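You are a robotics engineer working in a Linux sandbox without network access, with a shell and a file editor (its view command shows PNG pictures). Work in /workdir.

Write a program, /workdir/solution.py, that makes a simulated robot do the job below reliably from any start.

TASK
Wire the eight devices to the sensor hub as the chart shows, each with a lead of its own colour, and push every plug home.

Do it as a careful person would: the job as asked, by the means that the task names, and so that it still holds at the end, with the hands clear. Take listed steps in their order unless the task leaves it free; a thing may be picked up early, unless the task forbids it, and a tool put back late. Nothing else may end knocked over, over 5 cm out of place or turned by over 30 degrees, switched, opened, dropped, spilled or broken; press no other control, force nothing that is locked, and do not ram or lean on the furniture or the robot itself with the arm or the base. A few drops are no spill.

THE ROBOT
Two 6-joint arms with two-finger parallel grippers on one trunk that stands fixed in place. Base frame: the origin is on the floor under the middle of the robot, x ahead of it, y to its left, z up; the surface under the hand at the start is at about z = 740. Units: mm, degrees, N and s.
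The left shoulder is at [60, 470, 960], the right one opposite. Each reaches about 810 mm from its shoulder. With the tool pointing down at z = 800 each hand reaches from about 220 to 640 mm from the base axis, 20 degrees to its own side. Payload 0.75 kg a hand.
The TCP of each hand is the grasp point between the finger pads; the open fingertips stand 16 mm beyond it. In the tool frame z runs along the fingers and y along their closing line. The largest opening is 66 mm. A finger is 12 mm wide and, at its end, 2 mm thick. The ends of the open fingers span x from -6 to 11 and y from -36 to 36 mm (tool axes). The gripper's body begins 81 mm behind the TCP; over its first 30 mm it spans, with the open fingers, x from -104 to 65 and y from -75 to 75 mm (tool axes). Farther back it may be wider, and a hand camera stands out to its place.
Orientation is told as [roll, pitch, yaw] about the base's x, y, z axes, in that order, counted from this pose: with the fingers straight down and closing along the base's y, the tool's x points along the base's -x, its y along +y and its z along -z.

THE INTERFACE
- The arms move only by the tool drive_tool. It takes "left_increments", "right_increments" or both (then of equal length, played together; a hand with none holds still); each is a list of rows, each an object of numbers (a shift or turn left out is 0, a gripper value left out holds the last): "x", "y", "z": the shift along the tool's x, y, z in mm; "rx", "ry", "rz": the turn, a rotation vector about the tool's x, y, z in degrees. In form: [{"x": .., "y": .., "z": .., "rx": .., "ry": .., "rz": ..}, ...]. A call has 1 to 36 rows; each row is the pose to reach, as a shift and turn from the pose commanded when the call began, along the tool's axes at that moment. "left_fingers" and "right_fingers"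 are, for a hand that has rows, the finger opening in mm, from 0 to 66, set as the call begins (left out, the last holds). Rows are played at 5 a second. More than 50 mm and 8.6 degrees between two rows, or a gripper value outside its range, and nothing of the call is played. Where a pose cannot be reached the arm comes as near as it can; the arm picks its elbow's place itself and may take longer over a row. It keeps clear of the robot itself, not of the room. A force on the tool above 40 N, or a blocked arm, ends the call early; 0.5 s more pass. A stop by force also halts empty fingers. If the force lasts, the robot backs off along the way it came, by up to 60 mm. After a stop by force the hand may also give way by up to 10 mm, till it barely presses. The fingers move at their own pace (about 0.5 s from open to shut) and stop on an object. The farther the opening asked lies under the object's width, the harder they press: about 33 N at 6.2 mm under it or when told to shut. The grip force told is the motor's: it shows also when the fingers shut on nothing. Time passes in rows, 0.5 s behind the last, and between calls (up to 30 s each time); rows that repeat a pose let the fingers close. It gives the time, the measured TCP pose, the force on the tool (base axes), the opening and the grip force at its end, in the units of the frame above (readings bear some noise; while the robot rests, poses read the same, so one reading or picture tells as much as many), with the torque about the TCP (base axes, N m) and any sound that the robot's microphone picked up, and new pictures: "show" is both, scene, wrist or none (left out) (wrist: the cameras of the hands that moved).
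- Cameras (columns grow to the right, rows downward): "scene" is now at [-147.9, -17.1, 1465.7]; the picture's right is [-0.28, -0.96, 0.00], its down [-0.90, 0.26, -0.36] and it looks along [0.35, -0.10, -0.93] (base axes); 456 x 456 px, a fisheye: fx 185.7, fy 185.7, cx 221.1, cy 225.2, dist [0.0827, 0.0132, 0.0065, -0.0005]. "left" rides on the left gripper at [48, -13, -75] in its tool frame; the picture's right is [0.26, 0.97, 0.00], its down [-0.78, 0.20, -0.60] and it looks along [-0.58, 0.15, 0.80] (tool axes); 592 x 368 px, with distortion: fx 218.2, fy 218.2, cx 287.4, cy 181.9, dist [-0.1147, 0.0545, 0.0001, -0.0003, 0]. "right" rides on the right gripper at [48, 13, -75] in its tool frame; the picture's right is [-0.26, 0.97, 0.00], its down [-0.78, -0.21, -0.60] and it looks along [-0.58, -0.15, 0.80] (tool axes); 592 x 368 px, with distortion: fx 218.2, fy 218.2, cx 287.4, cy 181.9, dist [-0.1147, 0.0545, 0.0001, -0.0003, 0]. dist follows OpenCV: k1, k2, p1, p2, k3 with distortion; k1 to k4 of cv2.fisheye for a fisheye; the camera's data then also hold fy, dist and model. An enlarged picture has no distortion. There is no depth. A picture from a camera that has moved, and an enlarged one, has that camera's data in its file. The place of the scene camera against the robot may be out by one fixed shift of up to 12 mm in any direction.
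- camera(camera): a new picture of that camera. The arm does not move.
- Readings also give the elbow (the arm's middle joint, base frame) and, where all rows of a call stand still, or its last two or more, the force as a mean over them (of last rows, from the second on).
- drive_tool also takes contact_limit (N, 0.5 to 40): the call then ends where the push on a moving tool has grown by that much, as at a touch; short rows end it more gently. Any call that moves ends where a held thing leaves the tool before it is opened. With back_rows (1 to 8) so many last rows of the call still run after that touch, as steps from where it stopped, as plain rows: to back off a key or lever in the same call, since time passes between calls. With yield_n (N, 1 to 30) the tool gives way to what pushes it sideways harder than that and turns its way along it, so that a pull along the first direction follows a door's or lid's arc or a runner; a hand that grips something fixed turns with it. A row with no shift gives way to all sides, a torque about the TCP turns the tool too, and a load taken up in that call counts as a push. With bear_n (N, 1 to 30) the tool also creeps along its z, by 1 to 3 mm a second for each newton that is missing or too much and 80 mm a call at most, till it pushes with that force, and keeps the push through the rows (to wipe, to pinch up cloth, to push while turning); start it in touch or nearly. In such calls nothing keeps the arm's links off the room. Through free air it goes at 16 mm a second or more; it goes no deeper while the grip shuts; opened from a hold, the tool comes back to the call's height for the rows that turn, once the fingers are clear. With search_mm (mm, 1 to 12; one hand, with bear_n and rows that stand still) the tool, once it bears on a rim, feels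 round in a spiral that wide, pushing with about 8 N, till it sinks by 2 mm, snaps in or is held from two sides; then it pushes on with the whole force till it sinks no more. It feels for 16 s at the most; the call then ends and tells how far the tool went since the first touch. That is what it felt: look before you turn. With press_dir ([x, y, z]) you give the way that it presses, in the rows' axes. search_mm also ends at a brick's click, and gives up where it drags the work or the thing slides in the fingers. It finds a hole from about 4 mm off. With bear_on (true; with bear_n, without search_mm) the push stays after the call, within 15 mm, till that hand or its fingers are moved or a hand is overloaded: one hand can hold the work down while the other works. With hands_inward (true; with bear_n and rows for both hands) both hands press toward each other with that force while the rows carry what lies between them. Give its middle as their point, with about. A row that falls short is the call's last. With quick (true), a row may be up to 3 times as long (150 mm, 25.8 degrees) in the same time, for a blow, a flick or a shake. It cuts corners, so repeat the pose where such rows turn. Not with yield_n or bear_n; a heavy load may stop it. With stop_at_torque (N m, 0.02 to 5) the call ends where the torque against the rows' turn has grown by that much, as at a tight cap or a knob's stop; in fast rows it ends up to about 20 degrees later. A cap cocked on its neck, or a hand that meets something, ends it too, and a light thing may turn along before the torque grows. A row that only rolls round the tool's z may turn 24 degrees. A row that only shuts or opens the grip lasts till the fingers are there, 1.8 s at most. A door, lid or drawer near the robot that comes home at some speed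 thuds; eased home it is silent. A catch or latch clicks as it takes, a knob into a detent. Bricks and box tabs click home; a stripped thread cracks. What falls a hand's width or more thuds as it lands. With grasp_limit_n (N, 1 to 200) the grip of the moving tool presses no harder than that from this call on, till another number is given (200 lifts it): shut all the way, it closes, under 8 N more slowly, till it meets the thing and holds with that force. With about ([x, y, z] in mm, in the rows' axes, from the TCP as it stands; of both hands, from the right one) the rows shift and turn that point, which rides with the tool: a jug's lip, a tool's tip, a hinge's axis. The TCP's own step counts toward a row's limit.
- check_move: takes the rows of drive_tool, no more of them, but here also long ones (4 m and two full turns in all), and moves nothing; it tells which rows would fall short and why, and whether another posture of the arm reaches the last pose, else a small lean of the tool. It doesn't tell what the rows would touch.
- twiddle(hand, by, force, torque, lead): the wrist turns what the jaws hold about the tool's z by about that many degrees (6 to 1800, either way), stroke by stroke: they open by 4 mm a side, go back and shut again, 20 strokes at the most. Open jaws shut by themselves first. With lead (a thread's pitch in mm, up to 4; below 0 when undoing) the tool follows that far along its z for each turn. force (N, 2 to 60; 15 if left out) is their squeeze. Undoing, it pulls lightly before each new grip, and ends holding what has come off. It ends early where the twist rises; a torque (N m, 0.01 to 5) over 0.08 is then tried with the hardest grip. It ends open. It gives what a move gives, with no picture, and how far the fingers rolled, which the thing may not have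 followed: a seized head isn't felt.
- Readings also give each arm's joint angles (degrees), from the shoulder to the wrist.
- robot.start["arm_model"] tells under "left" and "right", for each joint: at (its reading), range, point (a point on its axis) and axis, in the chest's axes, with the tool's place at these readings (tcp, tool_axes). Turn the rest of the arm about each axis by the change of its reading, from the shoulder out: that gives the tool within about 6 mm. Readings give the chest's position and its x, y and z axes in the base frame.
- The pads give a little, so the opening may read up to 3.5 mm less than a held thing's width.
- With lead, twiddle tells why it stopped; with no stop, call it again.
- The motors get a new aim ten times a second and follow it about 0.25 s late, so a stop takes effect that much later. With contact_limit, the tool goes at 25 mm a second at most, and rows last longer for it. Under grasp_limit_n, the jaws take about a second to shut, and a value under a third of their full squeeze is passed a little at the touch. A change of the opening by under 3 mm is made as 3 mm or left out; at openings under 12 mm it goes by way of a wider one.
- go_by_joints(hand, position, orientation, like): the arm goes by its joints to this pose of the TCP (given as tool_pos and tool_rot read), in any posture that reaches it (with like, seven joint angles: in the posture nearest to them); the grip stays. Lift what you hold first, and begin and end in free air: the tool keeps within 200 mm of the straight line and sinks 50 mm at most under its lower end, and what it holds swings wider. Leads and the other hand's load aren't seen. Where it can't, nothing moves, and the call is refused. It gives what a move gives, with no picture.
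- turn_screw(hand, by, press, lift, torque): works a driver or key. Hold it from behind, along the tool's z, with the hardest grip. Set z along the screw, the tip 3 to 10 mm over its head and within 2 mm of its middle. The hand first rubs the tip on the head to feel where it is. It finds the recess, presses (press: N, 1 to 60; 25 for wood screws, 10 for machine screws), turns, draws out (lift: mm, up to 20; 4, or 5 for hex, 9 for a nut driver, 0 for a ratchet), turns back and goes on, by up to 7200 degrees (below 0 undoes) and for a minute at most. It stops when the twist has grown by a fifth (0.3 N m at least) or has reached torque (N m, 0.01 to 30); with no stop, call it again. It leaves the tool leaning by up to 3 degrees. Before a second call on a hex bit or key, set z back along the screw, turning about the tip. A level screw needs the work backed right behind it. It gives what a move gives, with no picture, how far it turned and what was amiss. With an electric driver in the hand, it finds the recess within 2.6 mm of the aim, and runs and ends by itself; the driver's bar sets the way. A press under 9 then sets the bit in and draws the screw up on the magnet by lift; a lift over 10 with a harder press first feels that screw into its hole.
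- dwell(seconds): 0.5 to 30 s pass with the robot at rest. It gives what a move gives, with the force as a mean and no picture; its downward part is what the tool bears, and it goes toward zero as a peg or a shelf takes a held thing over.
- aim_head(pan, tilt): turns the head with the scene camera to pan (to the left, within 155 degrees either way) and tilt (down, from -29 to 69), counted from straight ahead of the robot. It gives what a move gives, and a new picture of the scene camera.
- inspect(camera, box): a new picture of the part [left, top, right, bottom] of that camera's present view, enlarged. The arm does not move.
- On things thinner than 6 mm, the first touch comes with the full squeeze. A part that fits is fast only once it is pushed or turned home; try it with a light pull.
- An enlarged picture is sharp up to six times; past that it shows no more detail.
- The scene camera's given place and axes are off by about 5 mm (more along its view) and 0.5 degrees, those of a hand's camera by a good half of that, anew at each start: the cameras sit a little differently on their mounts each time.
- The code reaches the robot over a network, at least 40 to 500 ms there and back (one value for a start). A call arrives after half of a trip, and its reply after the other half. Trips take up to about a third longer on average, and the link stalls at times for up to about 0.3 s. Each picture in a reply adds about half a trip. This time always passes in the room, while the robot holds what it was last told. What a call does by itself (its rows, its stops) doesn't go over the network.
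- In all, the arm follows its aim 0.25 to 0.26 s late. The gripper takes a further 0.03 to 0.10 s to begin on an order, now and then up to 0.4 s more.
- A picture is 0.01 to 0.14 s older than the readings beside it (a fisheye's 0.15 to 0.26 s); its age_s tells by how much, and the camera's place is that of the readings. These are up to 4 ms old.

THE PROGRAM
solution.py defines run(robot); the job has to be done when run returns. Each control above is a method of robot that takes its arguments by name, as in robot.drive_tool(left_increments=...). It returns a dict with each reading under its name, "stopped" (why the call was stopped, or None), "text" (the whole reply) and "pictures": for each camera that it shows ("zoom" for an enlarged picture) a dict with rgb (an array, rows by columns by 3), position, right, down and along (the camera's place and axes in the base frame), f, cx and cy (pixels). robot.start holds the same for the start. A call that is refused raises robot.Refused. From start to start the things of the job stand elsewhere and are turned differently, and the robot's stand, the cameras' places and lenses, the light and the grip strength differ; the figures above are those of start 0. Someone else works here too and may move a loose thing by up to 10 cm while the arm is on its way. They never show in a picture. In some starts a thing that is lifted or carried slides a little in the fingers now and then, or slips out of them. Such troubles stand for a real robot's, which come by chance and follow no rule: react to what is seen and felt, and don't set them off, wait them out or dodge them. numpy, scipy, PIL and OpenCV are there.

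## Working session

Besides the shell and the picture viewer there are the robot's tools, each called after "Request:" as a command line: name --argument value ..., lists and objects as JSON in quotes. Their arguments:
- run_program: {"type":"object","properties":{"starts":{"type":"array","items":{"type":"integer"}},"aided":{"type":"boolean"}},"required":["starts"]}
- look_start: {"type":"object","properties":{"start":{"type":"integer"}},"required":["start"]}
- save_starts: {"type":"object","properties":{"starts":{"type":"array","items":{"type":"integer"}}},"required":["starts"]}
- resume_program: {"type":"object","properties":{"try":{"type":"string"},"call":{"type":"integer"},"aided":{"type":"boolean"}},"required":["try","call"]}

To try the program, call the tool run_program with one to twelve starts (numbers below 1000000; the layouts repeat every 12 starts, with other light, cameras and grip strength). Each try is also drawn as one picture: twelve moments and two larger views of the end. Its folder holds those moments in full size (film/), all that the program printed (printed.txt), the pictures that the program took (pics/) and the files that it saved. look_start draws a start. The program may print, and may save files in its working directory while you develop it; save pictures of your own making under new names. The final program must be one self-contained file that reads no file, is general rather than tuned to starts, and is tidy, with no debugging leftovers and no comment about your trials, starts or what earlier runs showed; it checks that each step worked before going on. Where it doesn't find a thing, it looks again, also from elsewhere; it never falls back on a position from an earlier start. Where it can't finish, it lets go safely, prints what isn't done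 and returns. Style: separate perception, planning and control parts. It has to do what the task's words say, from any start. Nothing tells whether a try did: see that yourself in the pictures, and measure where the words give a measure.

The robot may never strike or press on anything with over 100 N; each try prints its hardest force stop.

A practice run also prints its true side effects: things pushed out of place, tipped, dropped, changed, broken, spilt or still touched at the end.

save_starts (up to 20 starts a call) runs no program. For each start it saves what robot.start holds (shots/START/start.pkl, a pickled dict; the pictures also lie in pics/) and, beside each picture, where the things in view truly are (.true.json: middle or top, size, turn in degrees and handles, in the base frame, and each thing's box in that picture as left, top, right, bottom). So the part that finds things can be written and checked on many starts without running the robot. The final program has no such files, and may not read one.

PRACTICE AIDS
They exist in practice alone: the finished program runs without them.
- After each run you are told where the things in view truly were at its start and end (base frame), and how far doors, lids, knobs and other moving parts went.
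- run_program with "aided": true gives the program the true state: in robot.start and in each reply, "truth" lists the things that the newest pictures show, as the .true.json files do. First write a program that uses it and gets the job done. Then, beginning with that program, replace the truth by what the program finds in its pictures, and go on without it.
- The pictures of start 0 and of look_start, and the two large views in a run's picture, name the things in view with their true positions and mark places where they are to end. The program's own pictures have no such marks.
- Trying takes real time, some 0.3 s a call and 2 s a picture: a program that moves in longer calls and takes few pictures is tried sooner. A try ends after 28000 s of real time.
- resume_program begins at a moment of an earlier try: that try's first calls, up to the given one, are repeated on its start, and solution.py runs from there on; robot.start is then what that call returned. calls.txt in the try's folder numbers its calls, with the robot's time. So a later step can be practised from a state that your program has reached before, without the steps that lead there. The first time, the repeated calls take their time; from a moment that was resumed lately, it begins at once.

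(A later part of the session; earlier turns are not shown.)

View /tmp/a.png

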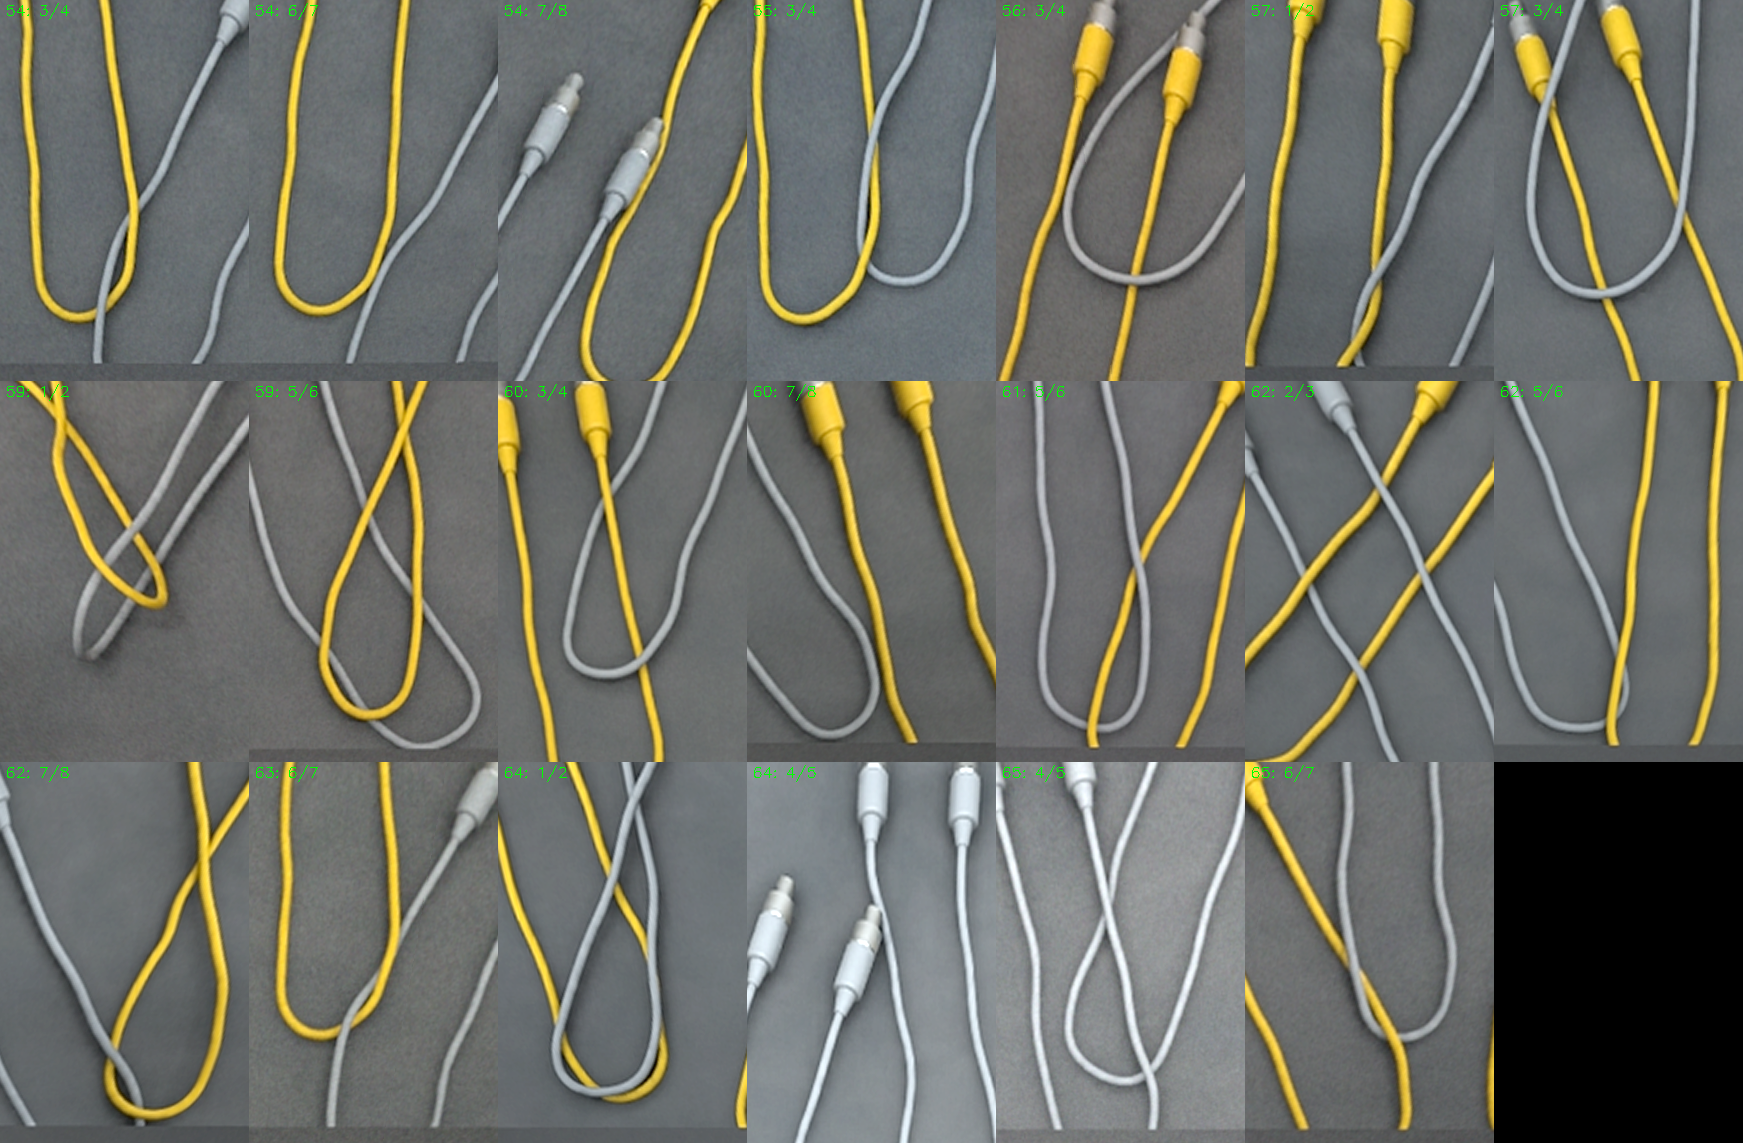

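View /tmp/m.png

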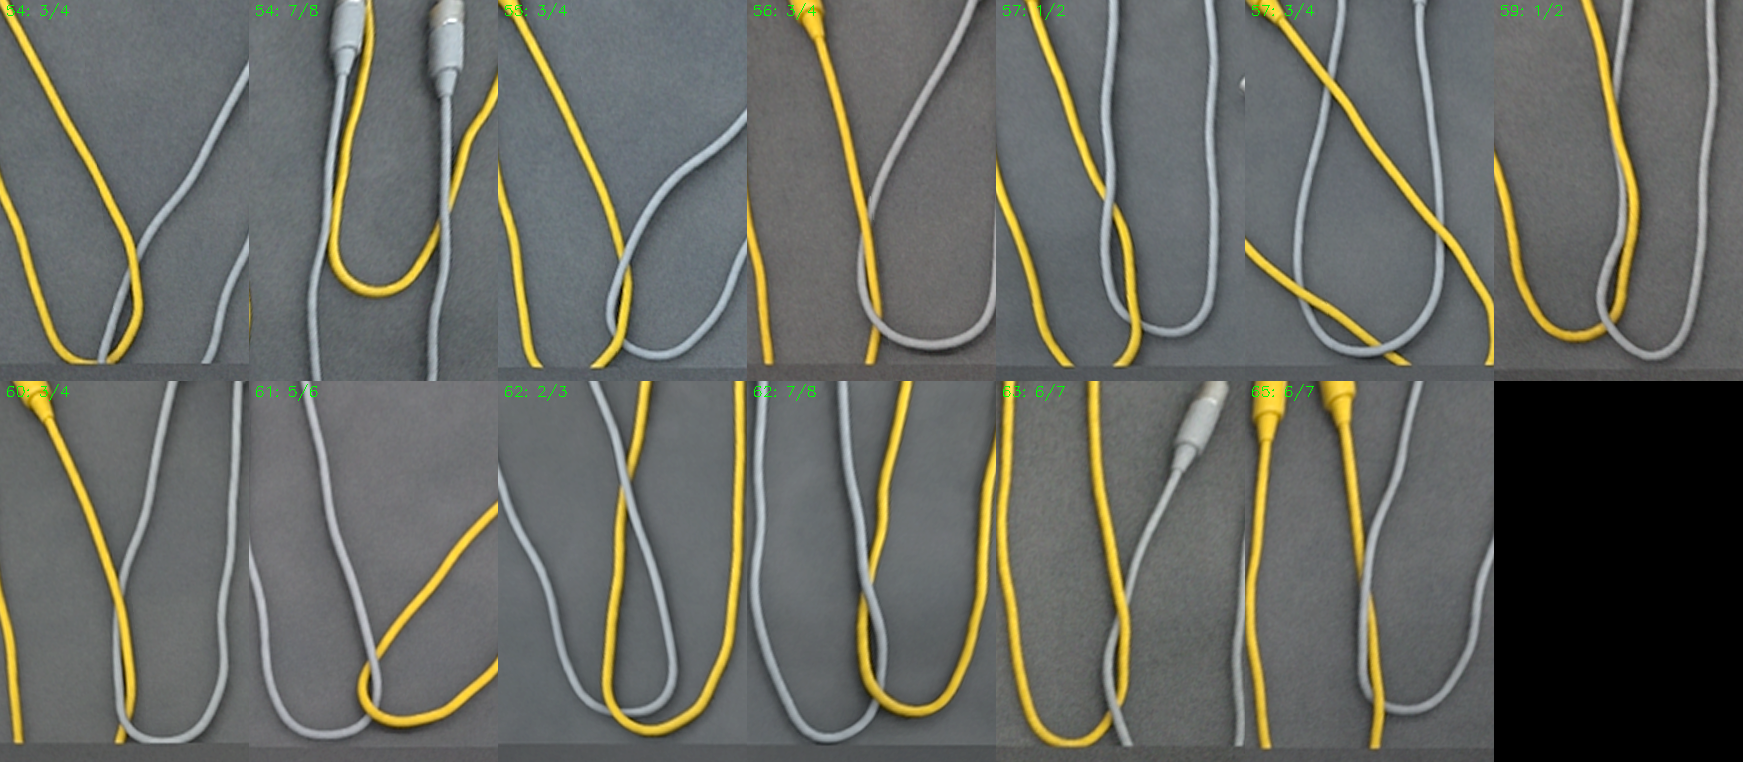

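```bash
cd /workdir; wc -l src/*; cat src/00_head.py src/25_leads.py
```

```text
    52 src/00_head.py
   183 src/10_geometry.py
   103 src/15_arm.py
   187 src/20_rack.py
   403 src/25_leads.py
   165 src/28_close.py
   370 src/30_plan.py
   468 src/40_control.py
   153 src/50_job.py
  2084 total
"""Wires the eight devices to the sensor hub as the chart shows.

Lengths are in mm, angles in degrees, poses are 4x4 matrices. Unless said otherwise,
places are in the rack frame, which the head camera finds anew in every run: its origin
lies on the table under the middle of the rack's face, x points into the rack, z up.
"""
import contextlib
import copy
import itertools
import math
from collections import Counter
from dataclasses import dataclass, replace

import cv2
import numpy as np
from scipy import ndimage
from scipy.optimize import least_squares, linear_sum_assignment
from scipy.spatial import cKDTree
from scipy.spatial.transform import Rotation

# Dimensions of the equipment.
TABLE_Z = 740.0
SOCKET_Z = 42.0
DEVICE_Y = (405.0, 335.0, 265.0, 195.0, -195.0, -265.0, -335.0, -405.0)
PORT_Y = tuple(126.0 - 36.0 * k for k in range(8))
HOLE_RADIUS = 5.05
RING_RADIUS = 10.5

# A plug's outline as (place along its axis from the middle, radius); the tip is last.
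PLUG_OUTLINE = np.array([(-27.5, 3.0), (-16.6, 5.1), (-16.5, 6.0), (-15.0, 7.45), (6.3, 7.45),
                         (6.5, 7.2), (17.5, 7.2), (17.6, 4.3), (27.5, 4.3)])
PLUG_HALF = 27.5
PLUG_RADIUS = 7.45
SEAT_DEPTH = 10.0
CABLE_RADIUS = 2.2
CABLE_LENGTH = 408.0

X, Y, Z = np.eye(3)


class Trouble(Exception):
    """A step did not work out."""


class NoPlug(Trouble):
    """A plug is not where it was expected."""


class Propped(Trouble):
    """A plug that was thought to lie flat turns out to stand on its tip."""


# ======================================================================================
# Perception: the leads on the table
# ======================================================================================

@dataclass(eq=False)
class Plug:
    """A plug's middle and the unit vector towards its tip."""
    centre: np.ndarray
    axis: np.ndarray
    score: float = 1.0
    socket: float = None

    @classmethod
    def seated(cls, y):
        return cls(socket_point(y) + (SEAT_DEPTH - PLUG_HALF) * X, X, socket=y)

    @property
    def heading(self):
        return float(heading_of(self.axis))

    @property
    def pitch(self):
        """How far its tip points down."""
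        return -math.degrees(math.asin(self.axis[2]))

    @property
    def propped(self):
        """Whether it rests on its tip, with its rear held up by the cable."""
        return self.pitch > 9

    @property
    def frame(self):
        """Its pose, with the origin where the table is under a plug that lies flat."""
        if self.propped:
            return pose(self.centre, turn(self.heading * Z) @ turn(self.pitch * Y)) @ pose(-PLUG_RADIUS * Z)
        return pose(self.centre * (1, 1, 0), turn(self.heading * Z))

    def at(self, along):
        return self.centre + np.multiply.outer(along, self.axis)

    def moved(self, frame):
        return Plug(apply(frame, self.centre), frame[:3, :3] @ self.axis, self.score)


@dataclass(eq=False)
class Lead:
    """Two plugs, the cable's course between them if known, and how far they may have moved since they were seen."""
    colour: str
    plugs: list
    link: Link = None
    cable: np.ndarray = None
    roam: float = 8.0
    failures: float = 0

    def loose(self):
        return [plug for plug in self.plugs if plug.socket is None]

    def seated(self):
        return [plug for plug in self.plugs if plug.socket is not None]

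    def course(self, plug):
        """The cable's course from this plug on, as far as it is known."""
        if self.cable is None:
            return plug.at(-PLUG_HALF - Trail.STRIDE * np.arange(1, 8))
        first, last = np.linalg.norm(self.cable[[0, -1]] - plug.at(-PLUG_HALF), axis=1)
        return self.cable if first < last else self.cable[::-1]

    def outline(self):
        """Points along its plugs and its cable."""
        along = np.arange(-PLUG_HALF, PLUG_HALF, Trail.STRIDE)
        return np.vstack([points for plug in self.plugs for points in (plug.at(along), self.course(plug))])

    def touches(self, other):
        return cKDTree(other.outline()).query(self.outline())[0].min() < 12


def plug_radius(along):
    return np.interp(along, *PLUG_OUTLINE.T, left=CABLE_RADIUS, right=0.0)


class TableMap:
    """The table in front of the rack as seen from above."""
    STEP = 1.5
    RIDGE_ANGLES = 18
    HIDDEN_BEFORE_X = -318.0

    def __init__(self, views):
        self.grid = Grid.level(-165, 0, 195, 530, self.STEP, PLUG_RADIUS)
        fine = Grid(self.grid.point(-0.25, -0.25), self.grid.down / 2, self.grid.right / 2, 2 * np.array(self.grid.shape))
        image, seen = mosaic(views, fine)
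        self.image = cv2.resize(image, self.grid.shape[::-1], interpolation=cv2.INTER_AREA)
        self.seen = seen[::2, ::2] & (self.grid.points()[..., 0] > self.HIDDEN_BEFORE_X)
        self.views, self.eye = views, views[0].eye
        self.light = np.log(self.image.max(2) + 12.0).astype(np.float32)
        self.light[~seen[::2, ::2]] = np.median(self.light[self.seen])
        layers = self._layers()
        self.things = self._things(layers)
        self.ridges = self._ridges(layers)
        self.plugs = self._plugs()
        self.empty_sockets = {point[1] for view in views for point, _ in find_holes(view, 2)}

    def _kernel_axes(self, heading, size):
        x, y = -np.mgrid[-size:size + 1, -size:size + 1] * self.STEP
        cos, sin = direction(heading)[:2]
        return x * cos + y * sin, y * cos - x * sin

    def _layers(self):
        """For each colour, how much each place stands out from the table in it (0 to 1)."""
        table = cv2.morphologyEx(cv2.medianBlur(self.light, 5), cv2.MORPH_OPEN, np.ones((17, 17), np.uint8))
        table = cv2.blur(table, (17, 17))
        yellow = np.clip((yellowness(self.image) - 0.2) / 0.3, 0, 1)
        return {'yellow': yellow, 'grey': np.clip((self.light - table - 0.08) / 0.3, 0, 1) * (1 - yellow)}

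    def _things(self, layers):
        """The points of the map, short of the rail, at which something other than the table shows."""
        points = self.grid.points()
        labels, _ = ndimage.label((sum(layers.values()) > 0.7) & self.seen & (points[..., 0] < -14), np.ones((3, 3)))
        return points[(labels > 0) & (np.bincount(labels.ravel())[labels] > 8)]

    def _ridges(self, layers):
        """For each colour and direction, how much each place looks like a piece of cable (0 to 1)."""
        ridges = {colour: [] for colour in layers}
        for heading in np.arange(self.RIDGE_ANGLES) * 180 / self.RIDGE_ANGLES:
            along, across = self._kernel_axes(heading, 7)
            middle, *sides = (np.exp(-(along / 5.5) ** 2 - ((across - t) / 1.2) ** 2) for t in (0, -4.5, 4.5))
            for colour, layer in layers.items():
                core, left, right = (cv2.filter2D(layer, -1, k / k.sum()) for k in (middle, *sides))
                ridges[colour].append(core - 0.45 * np.minimum(left, right) - 0.25 * np.maximum(left, right))
        return {colour: np.clip(np.array(stack) / 0.75, 0, 1) for colour, stack in ridges.items()}

    def _plugs(self):
        """Whatever looks like a loose plug, by colour. A doubtful one is listed both ways round."""
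        light = self.light - self.light.mean()
        headings, scores = np.arange(0, 360, 10), []
        for heading in headings:
            along, across = self._kernel_axes(heading, 29)
            inside = np.clip((plug_radius(along) - np.abs(across)) / self.STEP + 0.5, 0, 1) * (along < PLUG_HALF)
            weight = (np.abs(across) < 13) * (np.abs(along + 3) < 37) * np.where((along > 6.5) & (inside > 0), 0.6, 1.0)
            shape = inside - (inside * weight).sum() / weight.sum()
            spread = cv2.filter2D(light ** 2, -1, weight) - cv2.filter2D(light, -1, weight) ** 2 / weight.sum()
            norm = np.sqrt((shape ** 2 * weight).sum() * (np.maximum(spread, 0) + weight.sum() * 0.05 ** 2))
            scores.append(cv2.filter2D(light, -1, shape * weight) / norm)
        scores = np.array(scores)
        tops = (scores == ndimage.maximum_filter(scores, (7, 11, 11), mode=('wrap', 'nearest', 'nearest'))) & (scores > 0.45)
        found = {colour: [] for colour in self.ridges}
        for k, i, j in sorted(zip(*np.nonzero(tops)), key=lambda index: -scores[index]):
            before, top, after = scores[[k - 1, k, (k + 1) % len(headings)], i, j]
            heading = headings[k] + 5 * (after - before) / (2 * top - before - after + 1e-9)
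            plug = Plug(self.grid.point(i, j), direction(heading), float(top))
            body = self.cells(plug.at(np.arange(-14, 5, 2.0)))
            if plug.at(np.array([-20, 20]))[:, 0].max() < -5 and self.seen[body].all():
                fan = heading + np.arange(-24, 25, 6)
                tails = plug.at(-PLUG_HALF) - np.multiply.outer([6, 12, 18, 24], direction(fan))
                names = [colour_name(colour) for colour in self.image[body]]
                for colour in found:
                    if names.count(colour) >= 3:
                        doubt = 0.35 * self.lack_of_cable(colour, tails, fan).min(1).mean() + 0.1 * (names.count(colour) < 5)
                        found[colour].append(replace(plug, score=plug.score - doubt))
        return {colour: sorted((plug for plug in plugs if plug.score > 0.45), key=lambda plug: -plug.score)[:14]
                for colour, plugs in found.items()}

    def cells(self, points):
        return tuple(np.clip(np.round(v).astype(int), 0, n - 1) for v, n in zip(self.grid.pixel(points), self.grid.shape))

    def lack_of_cable(self, colour, points, headings):
        """0 where a cable of this colour runs through the point along the heading, 1 where none does."""
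        cells = self.cells(points)
        layer = np.round(np.asarray(headings) * self.RIDGE_ANGLES / 180).astype(int) % self.RIDGE_ANGLES
        return np.where(self.seen[cells], (1 - self.ridges[colour][(layer, *cells)]) ** 2, 0.2)

    def holds_plug(self, socket):
        return socket not in self.empty_sockets and protrusion(self.views, socket) < SEAT_DEPTH

    def protrusions(self, sockets):
        """For each of these sockets, how much farther than usual its plug stands out."""
        seen = [protrusion(self.views, y) for y in sockets]
        return np.array(seen) - np.median(seen + [0.0, 0.0])

    def _shade(self, course, k):
        """The least brightness along the middle of a cable about one point of its course."""
        index, steps = np.arange(len(course)) - k, np.linspace(-4, 4, 41)
        curve = np.polyfit(index[np.abs(index) < 8], course[np.abs(index) < 8], 2)
        offsets = np.array([a + b * steps / 4 for a, b in itertools.product(np.linspace(-2, 2, 9), repeat=2)])
        points = np.vander(steps, 3) @ curve + offsets[..., None] * np.cross(unit(curve[1]), Z)
        lines = np.log(max((colours.max(2) * inside for colours, inside in (view.sample(points) for view in self.views)), key=np.sum) + 10.0)
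        return np.sort(lines[lines.mean(1).argmax()])[:8].mean()

    def upper_plug(self, lead):
        """The plug whose end of the cable lies on top where the cable crosses itself, or None.

        The lower strand is shaded where it passes under.
        """
        course = lead.course(lead.plugs[0])
        nearness = np.triu(5 - np.linalg.norm(course[:, None] - course, axis=2), 15)
        if nearness.max() <= 0:
            return None
        return lead.plugs[np.argmax([self._shade(course, k) for k in np.unravel_index(nearness.argmax(), nearness.shape)])]

    def at_height(self, points, z=PLUG_RADIUS):
        """Slides points along their lines of sight to a height; by default to where they show on the map."""
        sight = points - self.eye
        return self.eye + sight * ((z - self.eye[2]) / sight[..., 2])[..., None]

    def tipped(self, plug, pitch):
        """The plug that rests on its tip with this pitch, if it shows on the map where this one does."""
        rear, centre, tip = self.at_height(plug.at(np.array([-PLUG_HALF, 0, PLUG_HALF])))
        cos, sin = direction(pitch)[:2]
        drop, axis = (centre - self.eye) * sin / (self.eye[2] - centre[2]), unit(tip - rear)
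        return Plug(self.at_height(centre, max(PLUG_HALF * sin + plug_radius(PLUG_HALF) * cos, PLUG_RADIUS)),
                    drop + axis * (math.sqrt((drop @ axis) ** 2 + 1 - drop @ drop) - drop @ axis))


class Trail:
    """The likely courses of a cable from a plug to about its middle, found by a beam search."""
    STRIDE, WIDTH, LEEWAY = 4.0, 400, 10
    BENDS = np.array([0, -4, 4, -9, 9, -16, 16, -26, 26.0])

    def __init__(self, table, plug, colour):
        start, behind = table.at_height(plug.at(np.array([-PLUG_HALF, -PLUG_HALF - 5])))
        heading = heading_of(behind - start)
        places = start + np.outer([0, -1.5, 1.5, -3, 3], direction(heading + 90))
        headings, turning, costs = np.full(5, heading), np.zeros(5), np.zeros(5)
        self.half = int((CABLE_LENGTH / 2 + (0 if plug.socket is None else 30)) / self.STRIDE)
        self.history, ends, self.end_index = [], [], []
        for count in range(self.half + self.LEEWAY):
            parents = np.repeat(np.arange(len(places)), len(self.BENDS))
            bends = np.tile(self.BENDS, len(places))
            headings = headings[parents] + bends
            places = places[parents] + self.STRIDE * direction(headings)
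            costs = (costs[parents] + table.lack_of_cable(colour, places, headings)
                     + (bends / 35) ** 2 + ((bends - turning[parents]) / 30) ** 2)
            order = np.argsort(costs)
            cells = np.round(places[:, :2] / 3) @ (1e5, 1e2) + np.round(headings % 360 / 12)
            keep = order[np.sort(np.unique(cells[order], return_index=True)[1])[:self.WIDTH]]
            places, headings, turning, costs = places[keep], headings[keep], bends[keep], costs[keep]
            self.history.append((places, parents[keep]))
            surplus = np.full(len(keep), (count + 1 - self.half) * self.STRIDE / 14)
            state = np.c_[places[:, :2] / 3, direction(headings)[:, :2] * 4, np.sqrt(costs), surplus]
            if count + 1 == self.half:
                self.middle = state
            if count + self.LEEWAY >= self.half:
                ends.append(state)
                self.end_index += [(count, k) for k in range(len(keep))]
        self.ends = cKDTree(np.vstack(ends))

    def _course(self, count, index):
        course = []
        for places, parents in self.history[count::-1]:
            course.append(places[index])
            index = parents[index]
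        return np.array(course[::-1])

    def join(self, other):
        """Cost and course of the best cable from this plug to the other's."""
        gaps, partners = other.ends.query(self.middle * (1, 1, -1, -1, 0, 0), distance_upper_bound=8.0)
        costs = gaps ** 2 + self.middle[:, 4] ** 2
        best = costs.argmin()
        if not np.isfinite(costs[best]):
            return np.inf, None
        return costs[best], np.vstack([self._course(self.half - 1, best), other._course(*other.end_index[partners[best]])[::-1]])


def overlapping(first, second):
    along = np.linspace(-14, 14, 8)
    return np.linalg.norm(first.at(along)[:, None] - second.at(along), axis=2).min() < 7


def count_near(points, point):
    return sum(np.linalg.norm((other - point)[:2]) < 8 for other in points)


def cheapest_disjoint(choices, clash):
    """One (cost, plugs, ...) from each list such that no two plugs clash and the sum of costs is least."""
    partial = [(0.0, (), ())]
    for options in choices:
        partial = sorted(((cost + option[0], used + option[1], chosen + (option,))
                          for cost, used, chosen in partial for option in options
                          if not any((a, b) in clash for a in used for b in option[1])),
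                         key=lambda entry: entry[0])[:300]
    return partial[0][2] if partial else ()


class LeadFinder:
    """Tells which plugs on a map of the table belong to which lead of one colour."""
    WORST_CABLE, UNSEEN = 30.0, 15.0

    def __init__(self, table, colour, phantoms=()):
        """Phantoms are places at which a close look found no plug."""
        self.table, self.colour = table, colour
        self.plugs = [replace(plug, score=plug.score - 0.08 * count_near(phantoms, plug.centre)) for plug in table.plugs[colour]]
        self.plugs = [plug for plug in self.plugs if plug.score > 0.45]
        self.trails = {plug: Trail(table, plug, colour) for plug in self.plugs}
        self.clash = {(a, b) for a in self.plugs for b in self.plugs if overlapping(a, b)}
        self.cables = {}

    def _cable(self, first, second):
        if (first, second) not in self.cables:
            if first not in self.trails:
                self.trails[first] = Trail(self.table, first, self.colour)
            cost, course = self.trails[first].join(self.trails[second])
            self.cables[first, second] = (cost, course) if cost < self.WORST_CABLE else (self.WORST_CABLE, None)
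        return self.cables[first, second]

    def _pairs(self):
        return [pair for pair in itertools.combinations(self.plugs, 2) if pair not in self.clash]

    @staticmethod
    def _doubt(plug):
        return 70 * max(0.8 - plug.score, 0)

    def discover(self, count):
        """So many leads, of which nothing is known yet; the two plugs of an unused lead lie close."""
        options = []
        for pair in self._pairs():
            cost, course = self._cable(*pair)
            apart = np.linalg.norm(pair[0].centre - pair[1].centre)
            if course is not None:
                options.append((cost + sum(map(self._doubt, pair)) + min(apart, 200) / 30, pair, course))
        chosen = cheapest_disjoint([options] * count, self.clash)
        return [Lead(self.colour, list(pair), cable=course) for _, pair, course in chosen]

    def _options(self, lead):
        def moved(old, new):
            shift = np.linalg.norm(new.centre - old.centre) + 25 * np.linalg.norm(new.axis - old.axis)
            return self._doubt(new) + 5 * math.log1p(shift / lead.roam)

        options, loose = [], lead.loose()
        if len(loose) == 2:
            for pair in self._pairs():
                cost, course = self._cable(*pair)
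                for order in (pair, pair[::-1]):
                    options.append((cost + sum(map(moved, loose, order)), order, order, course))
            for plug, k in itertools.product(self.plugs, (0, 1)):
                order = (plug, None) if k == 0 else (None, plug)
                options.append((self.WORST_CABLE + moved(loose[k], plug) + self.UNSEEN, (plug,), order, None))
        else:
            for plug in self.plugs:
                cost, course = self._cable(lead.seated()[0], plug)
                options.append((cost + moved(loose[0], plug), (plug,), (plug,), course))
        options = sorted(options, key=lambda option: option[0])[:25]
        return options + [(self.WORST_CABLE + self.UNSEEN * len(loose), (), (None,) * len(loose), None)]

    def update(self, leads):
        """Gives known leads the plugs that fit the cables' courses and their last places best."""
        chosen = cheapest_disjoint([self._options(lead) for lead in leads], self.clash)
        for lead, (_, _, found, course) in zip(leads, chosen):
            for old, new in zip(lead.loose(), found):
                old.score = 0.0 if new is None else new.score
                if new is not None:
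                    old.centre, old.axis = new.centre, new.axis
            lead.cable = course
            if None not in found:
                lead.roam = Lead.roam


class Clutter:
    """Where cables and other plugs are around a plug that is to be taken.

    What the loose plugs and their cables do not account for hangs from the sockets, at a
    height that one picture does not tell; so it counts at each height that it may have.
    A loose plug counts by its axis alone, as it rolls away from a finger on its flank.
    """

    def __init__(self, table, leads, target):
        def near(points, reach):
            gaps, nearest = cKDTree(points).query(table.things)
            return gaps < np.broadcast_to(reach, len(points))[nearest]

        along = np.arange(-PLUG_HALF, PLUG_HALF, 1.5)
        on_plug, on_cable, own = np.zeros((3, len(table.things)), bool)
        axes = []
        for lead in leads:
            for plug in (plug for plug in lead.loose() if plug.score):
                on_plug |= near(table.at_height(plug.at(along)), plug_radius(along) + 4)
                on_cable |= near(lead.course(plug)[:56], 5.5)
                if plug is target:
                    own = near(lead.course(plug)[:46], 5.5)
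                else:
                    axes.append(plug.at(along))
        hanging = table.things[~on_plug & ~on_cable]
        hanging = hanging[cKDTree(hanging).query_ball_point(hanging, 5.0, return_length=True) > 9]
        lowest, highest = np.interp(hanging[:, 0], (-150, -30), (3, 34)), np.interp(hanging[:, 0], (-260, -90), (16, 46))
        hanging = np.vstack([table.at_height(hanging, z) for z in np.linspace(lowest, highest, 3)])
        self.points = np.vstack([hanging, table.things[on_cable & ~on_plug & ~own], *axes])
        self.weights = np.where(np.arange(len(self.points)) < len(hanging), 1.0, 0.5)
        self.plan = cKDTree(self.points[:, :2])
        self.seated = [plug for lead in leads for plug in lead.seated()]
        bodies = [plug.at(np.arange(-PLUG_HALF, PLUG_HALF, 4)) + across * Y for plug in self.seated for across in (-5, 5)]
        self.roof = cKDTree(np.vstack([hanging, *bodies])[:, :2])

    def around(self, point, reach):
        """The points within reach of a place, and how bad it is to catch each."""
        near = self.plan.query_ball_point(point[:2], reach)
        return self.points[near], self.weights[near]

    def clearance(self, points):
        return self.plan.query(points[..., :2])[0]

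    def covers(self, points):
        """Whether a seated plug or a hanging cable is above each of these points."""
        return self.roof.query(points[..., :2])[0] < 9
```

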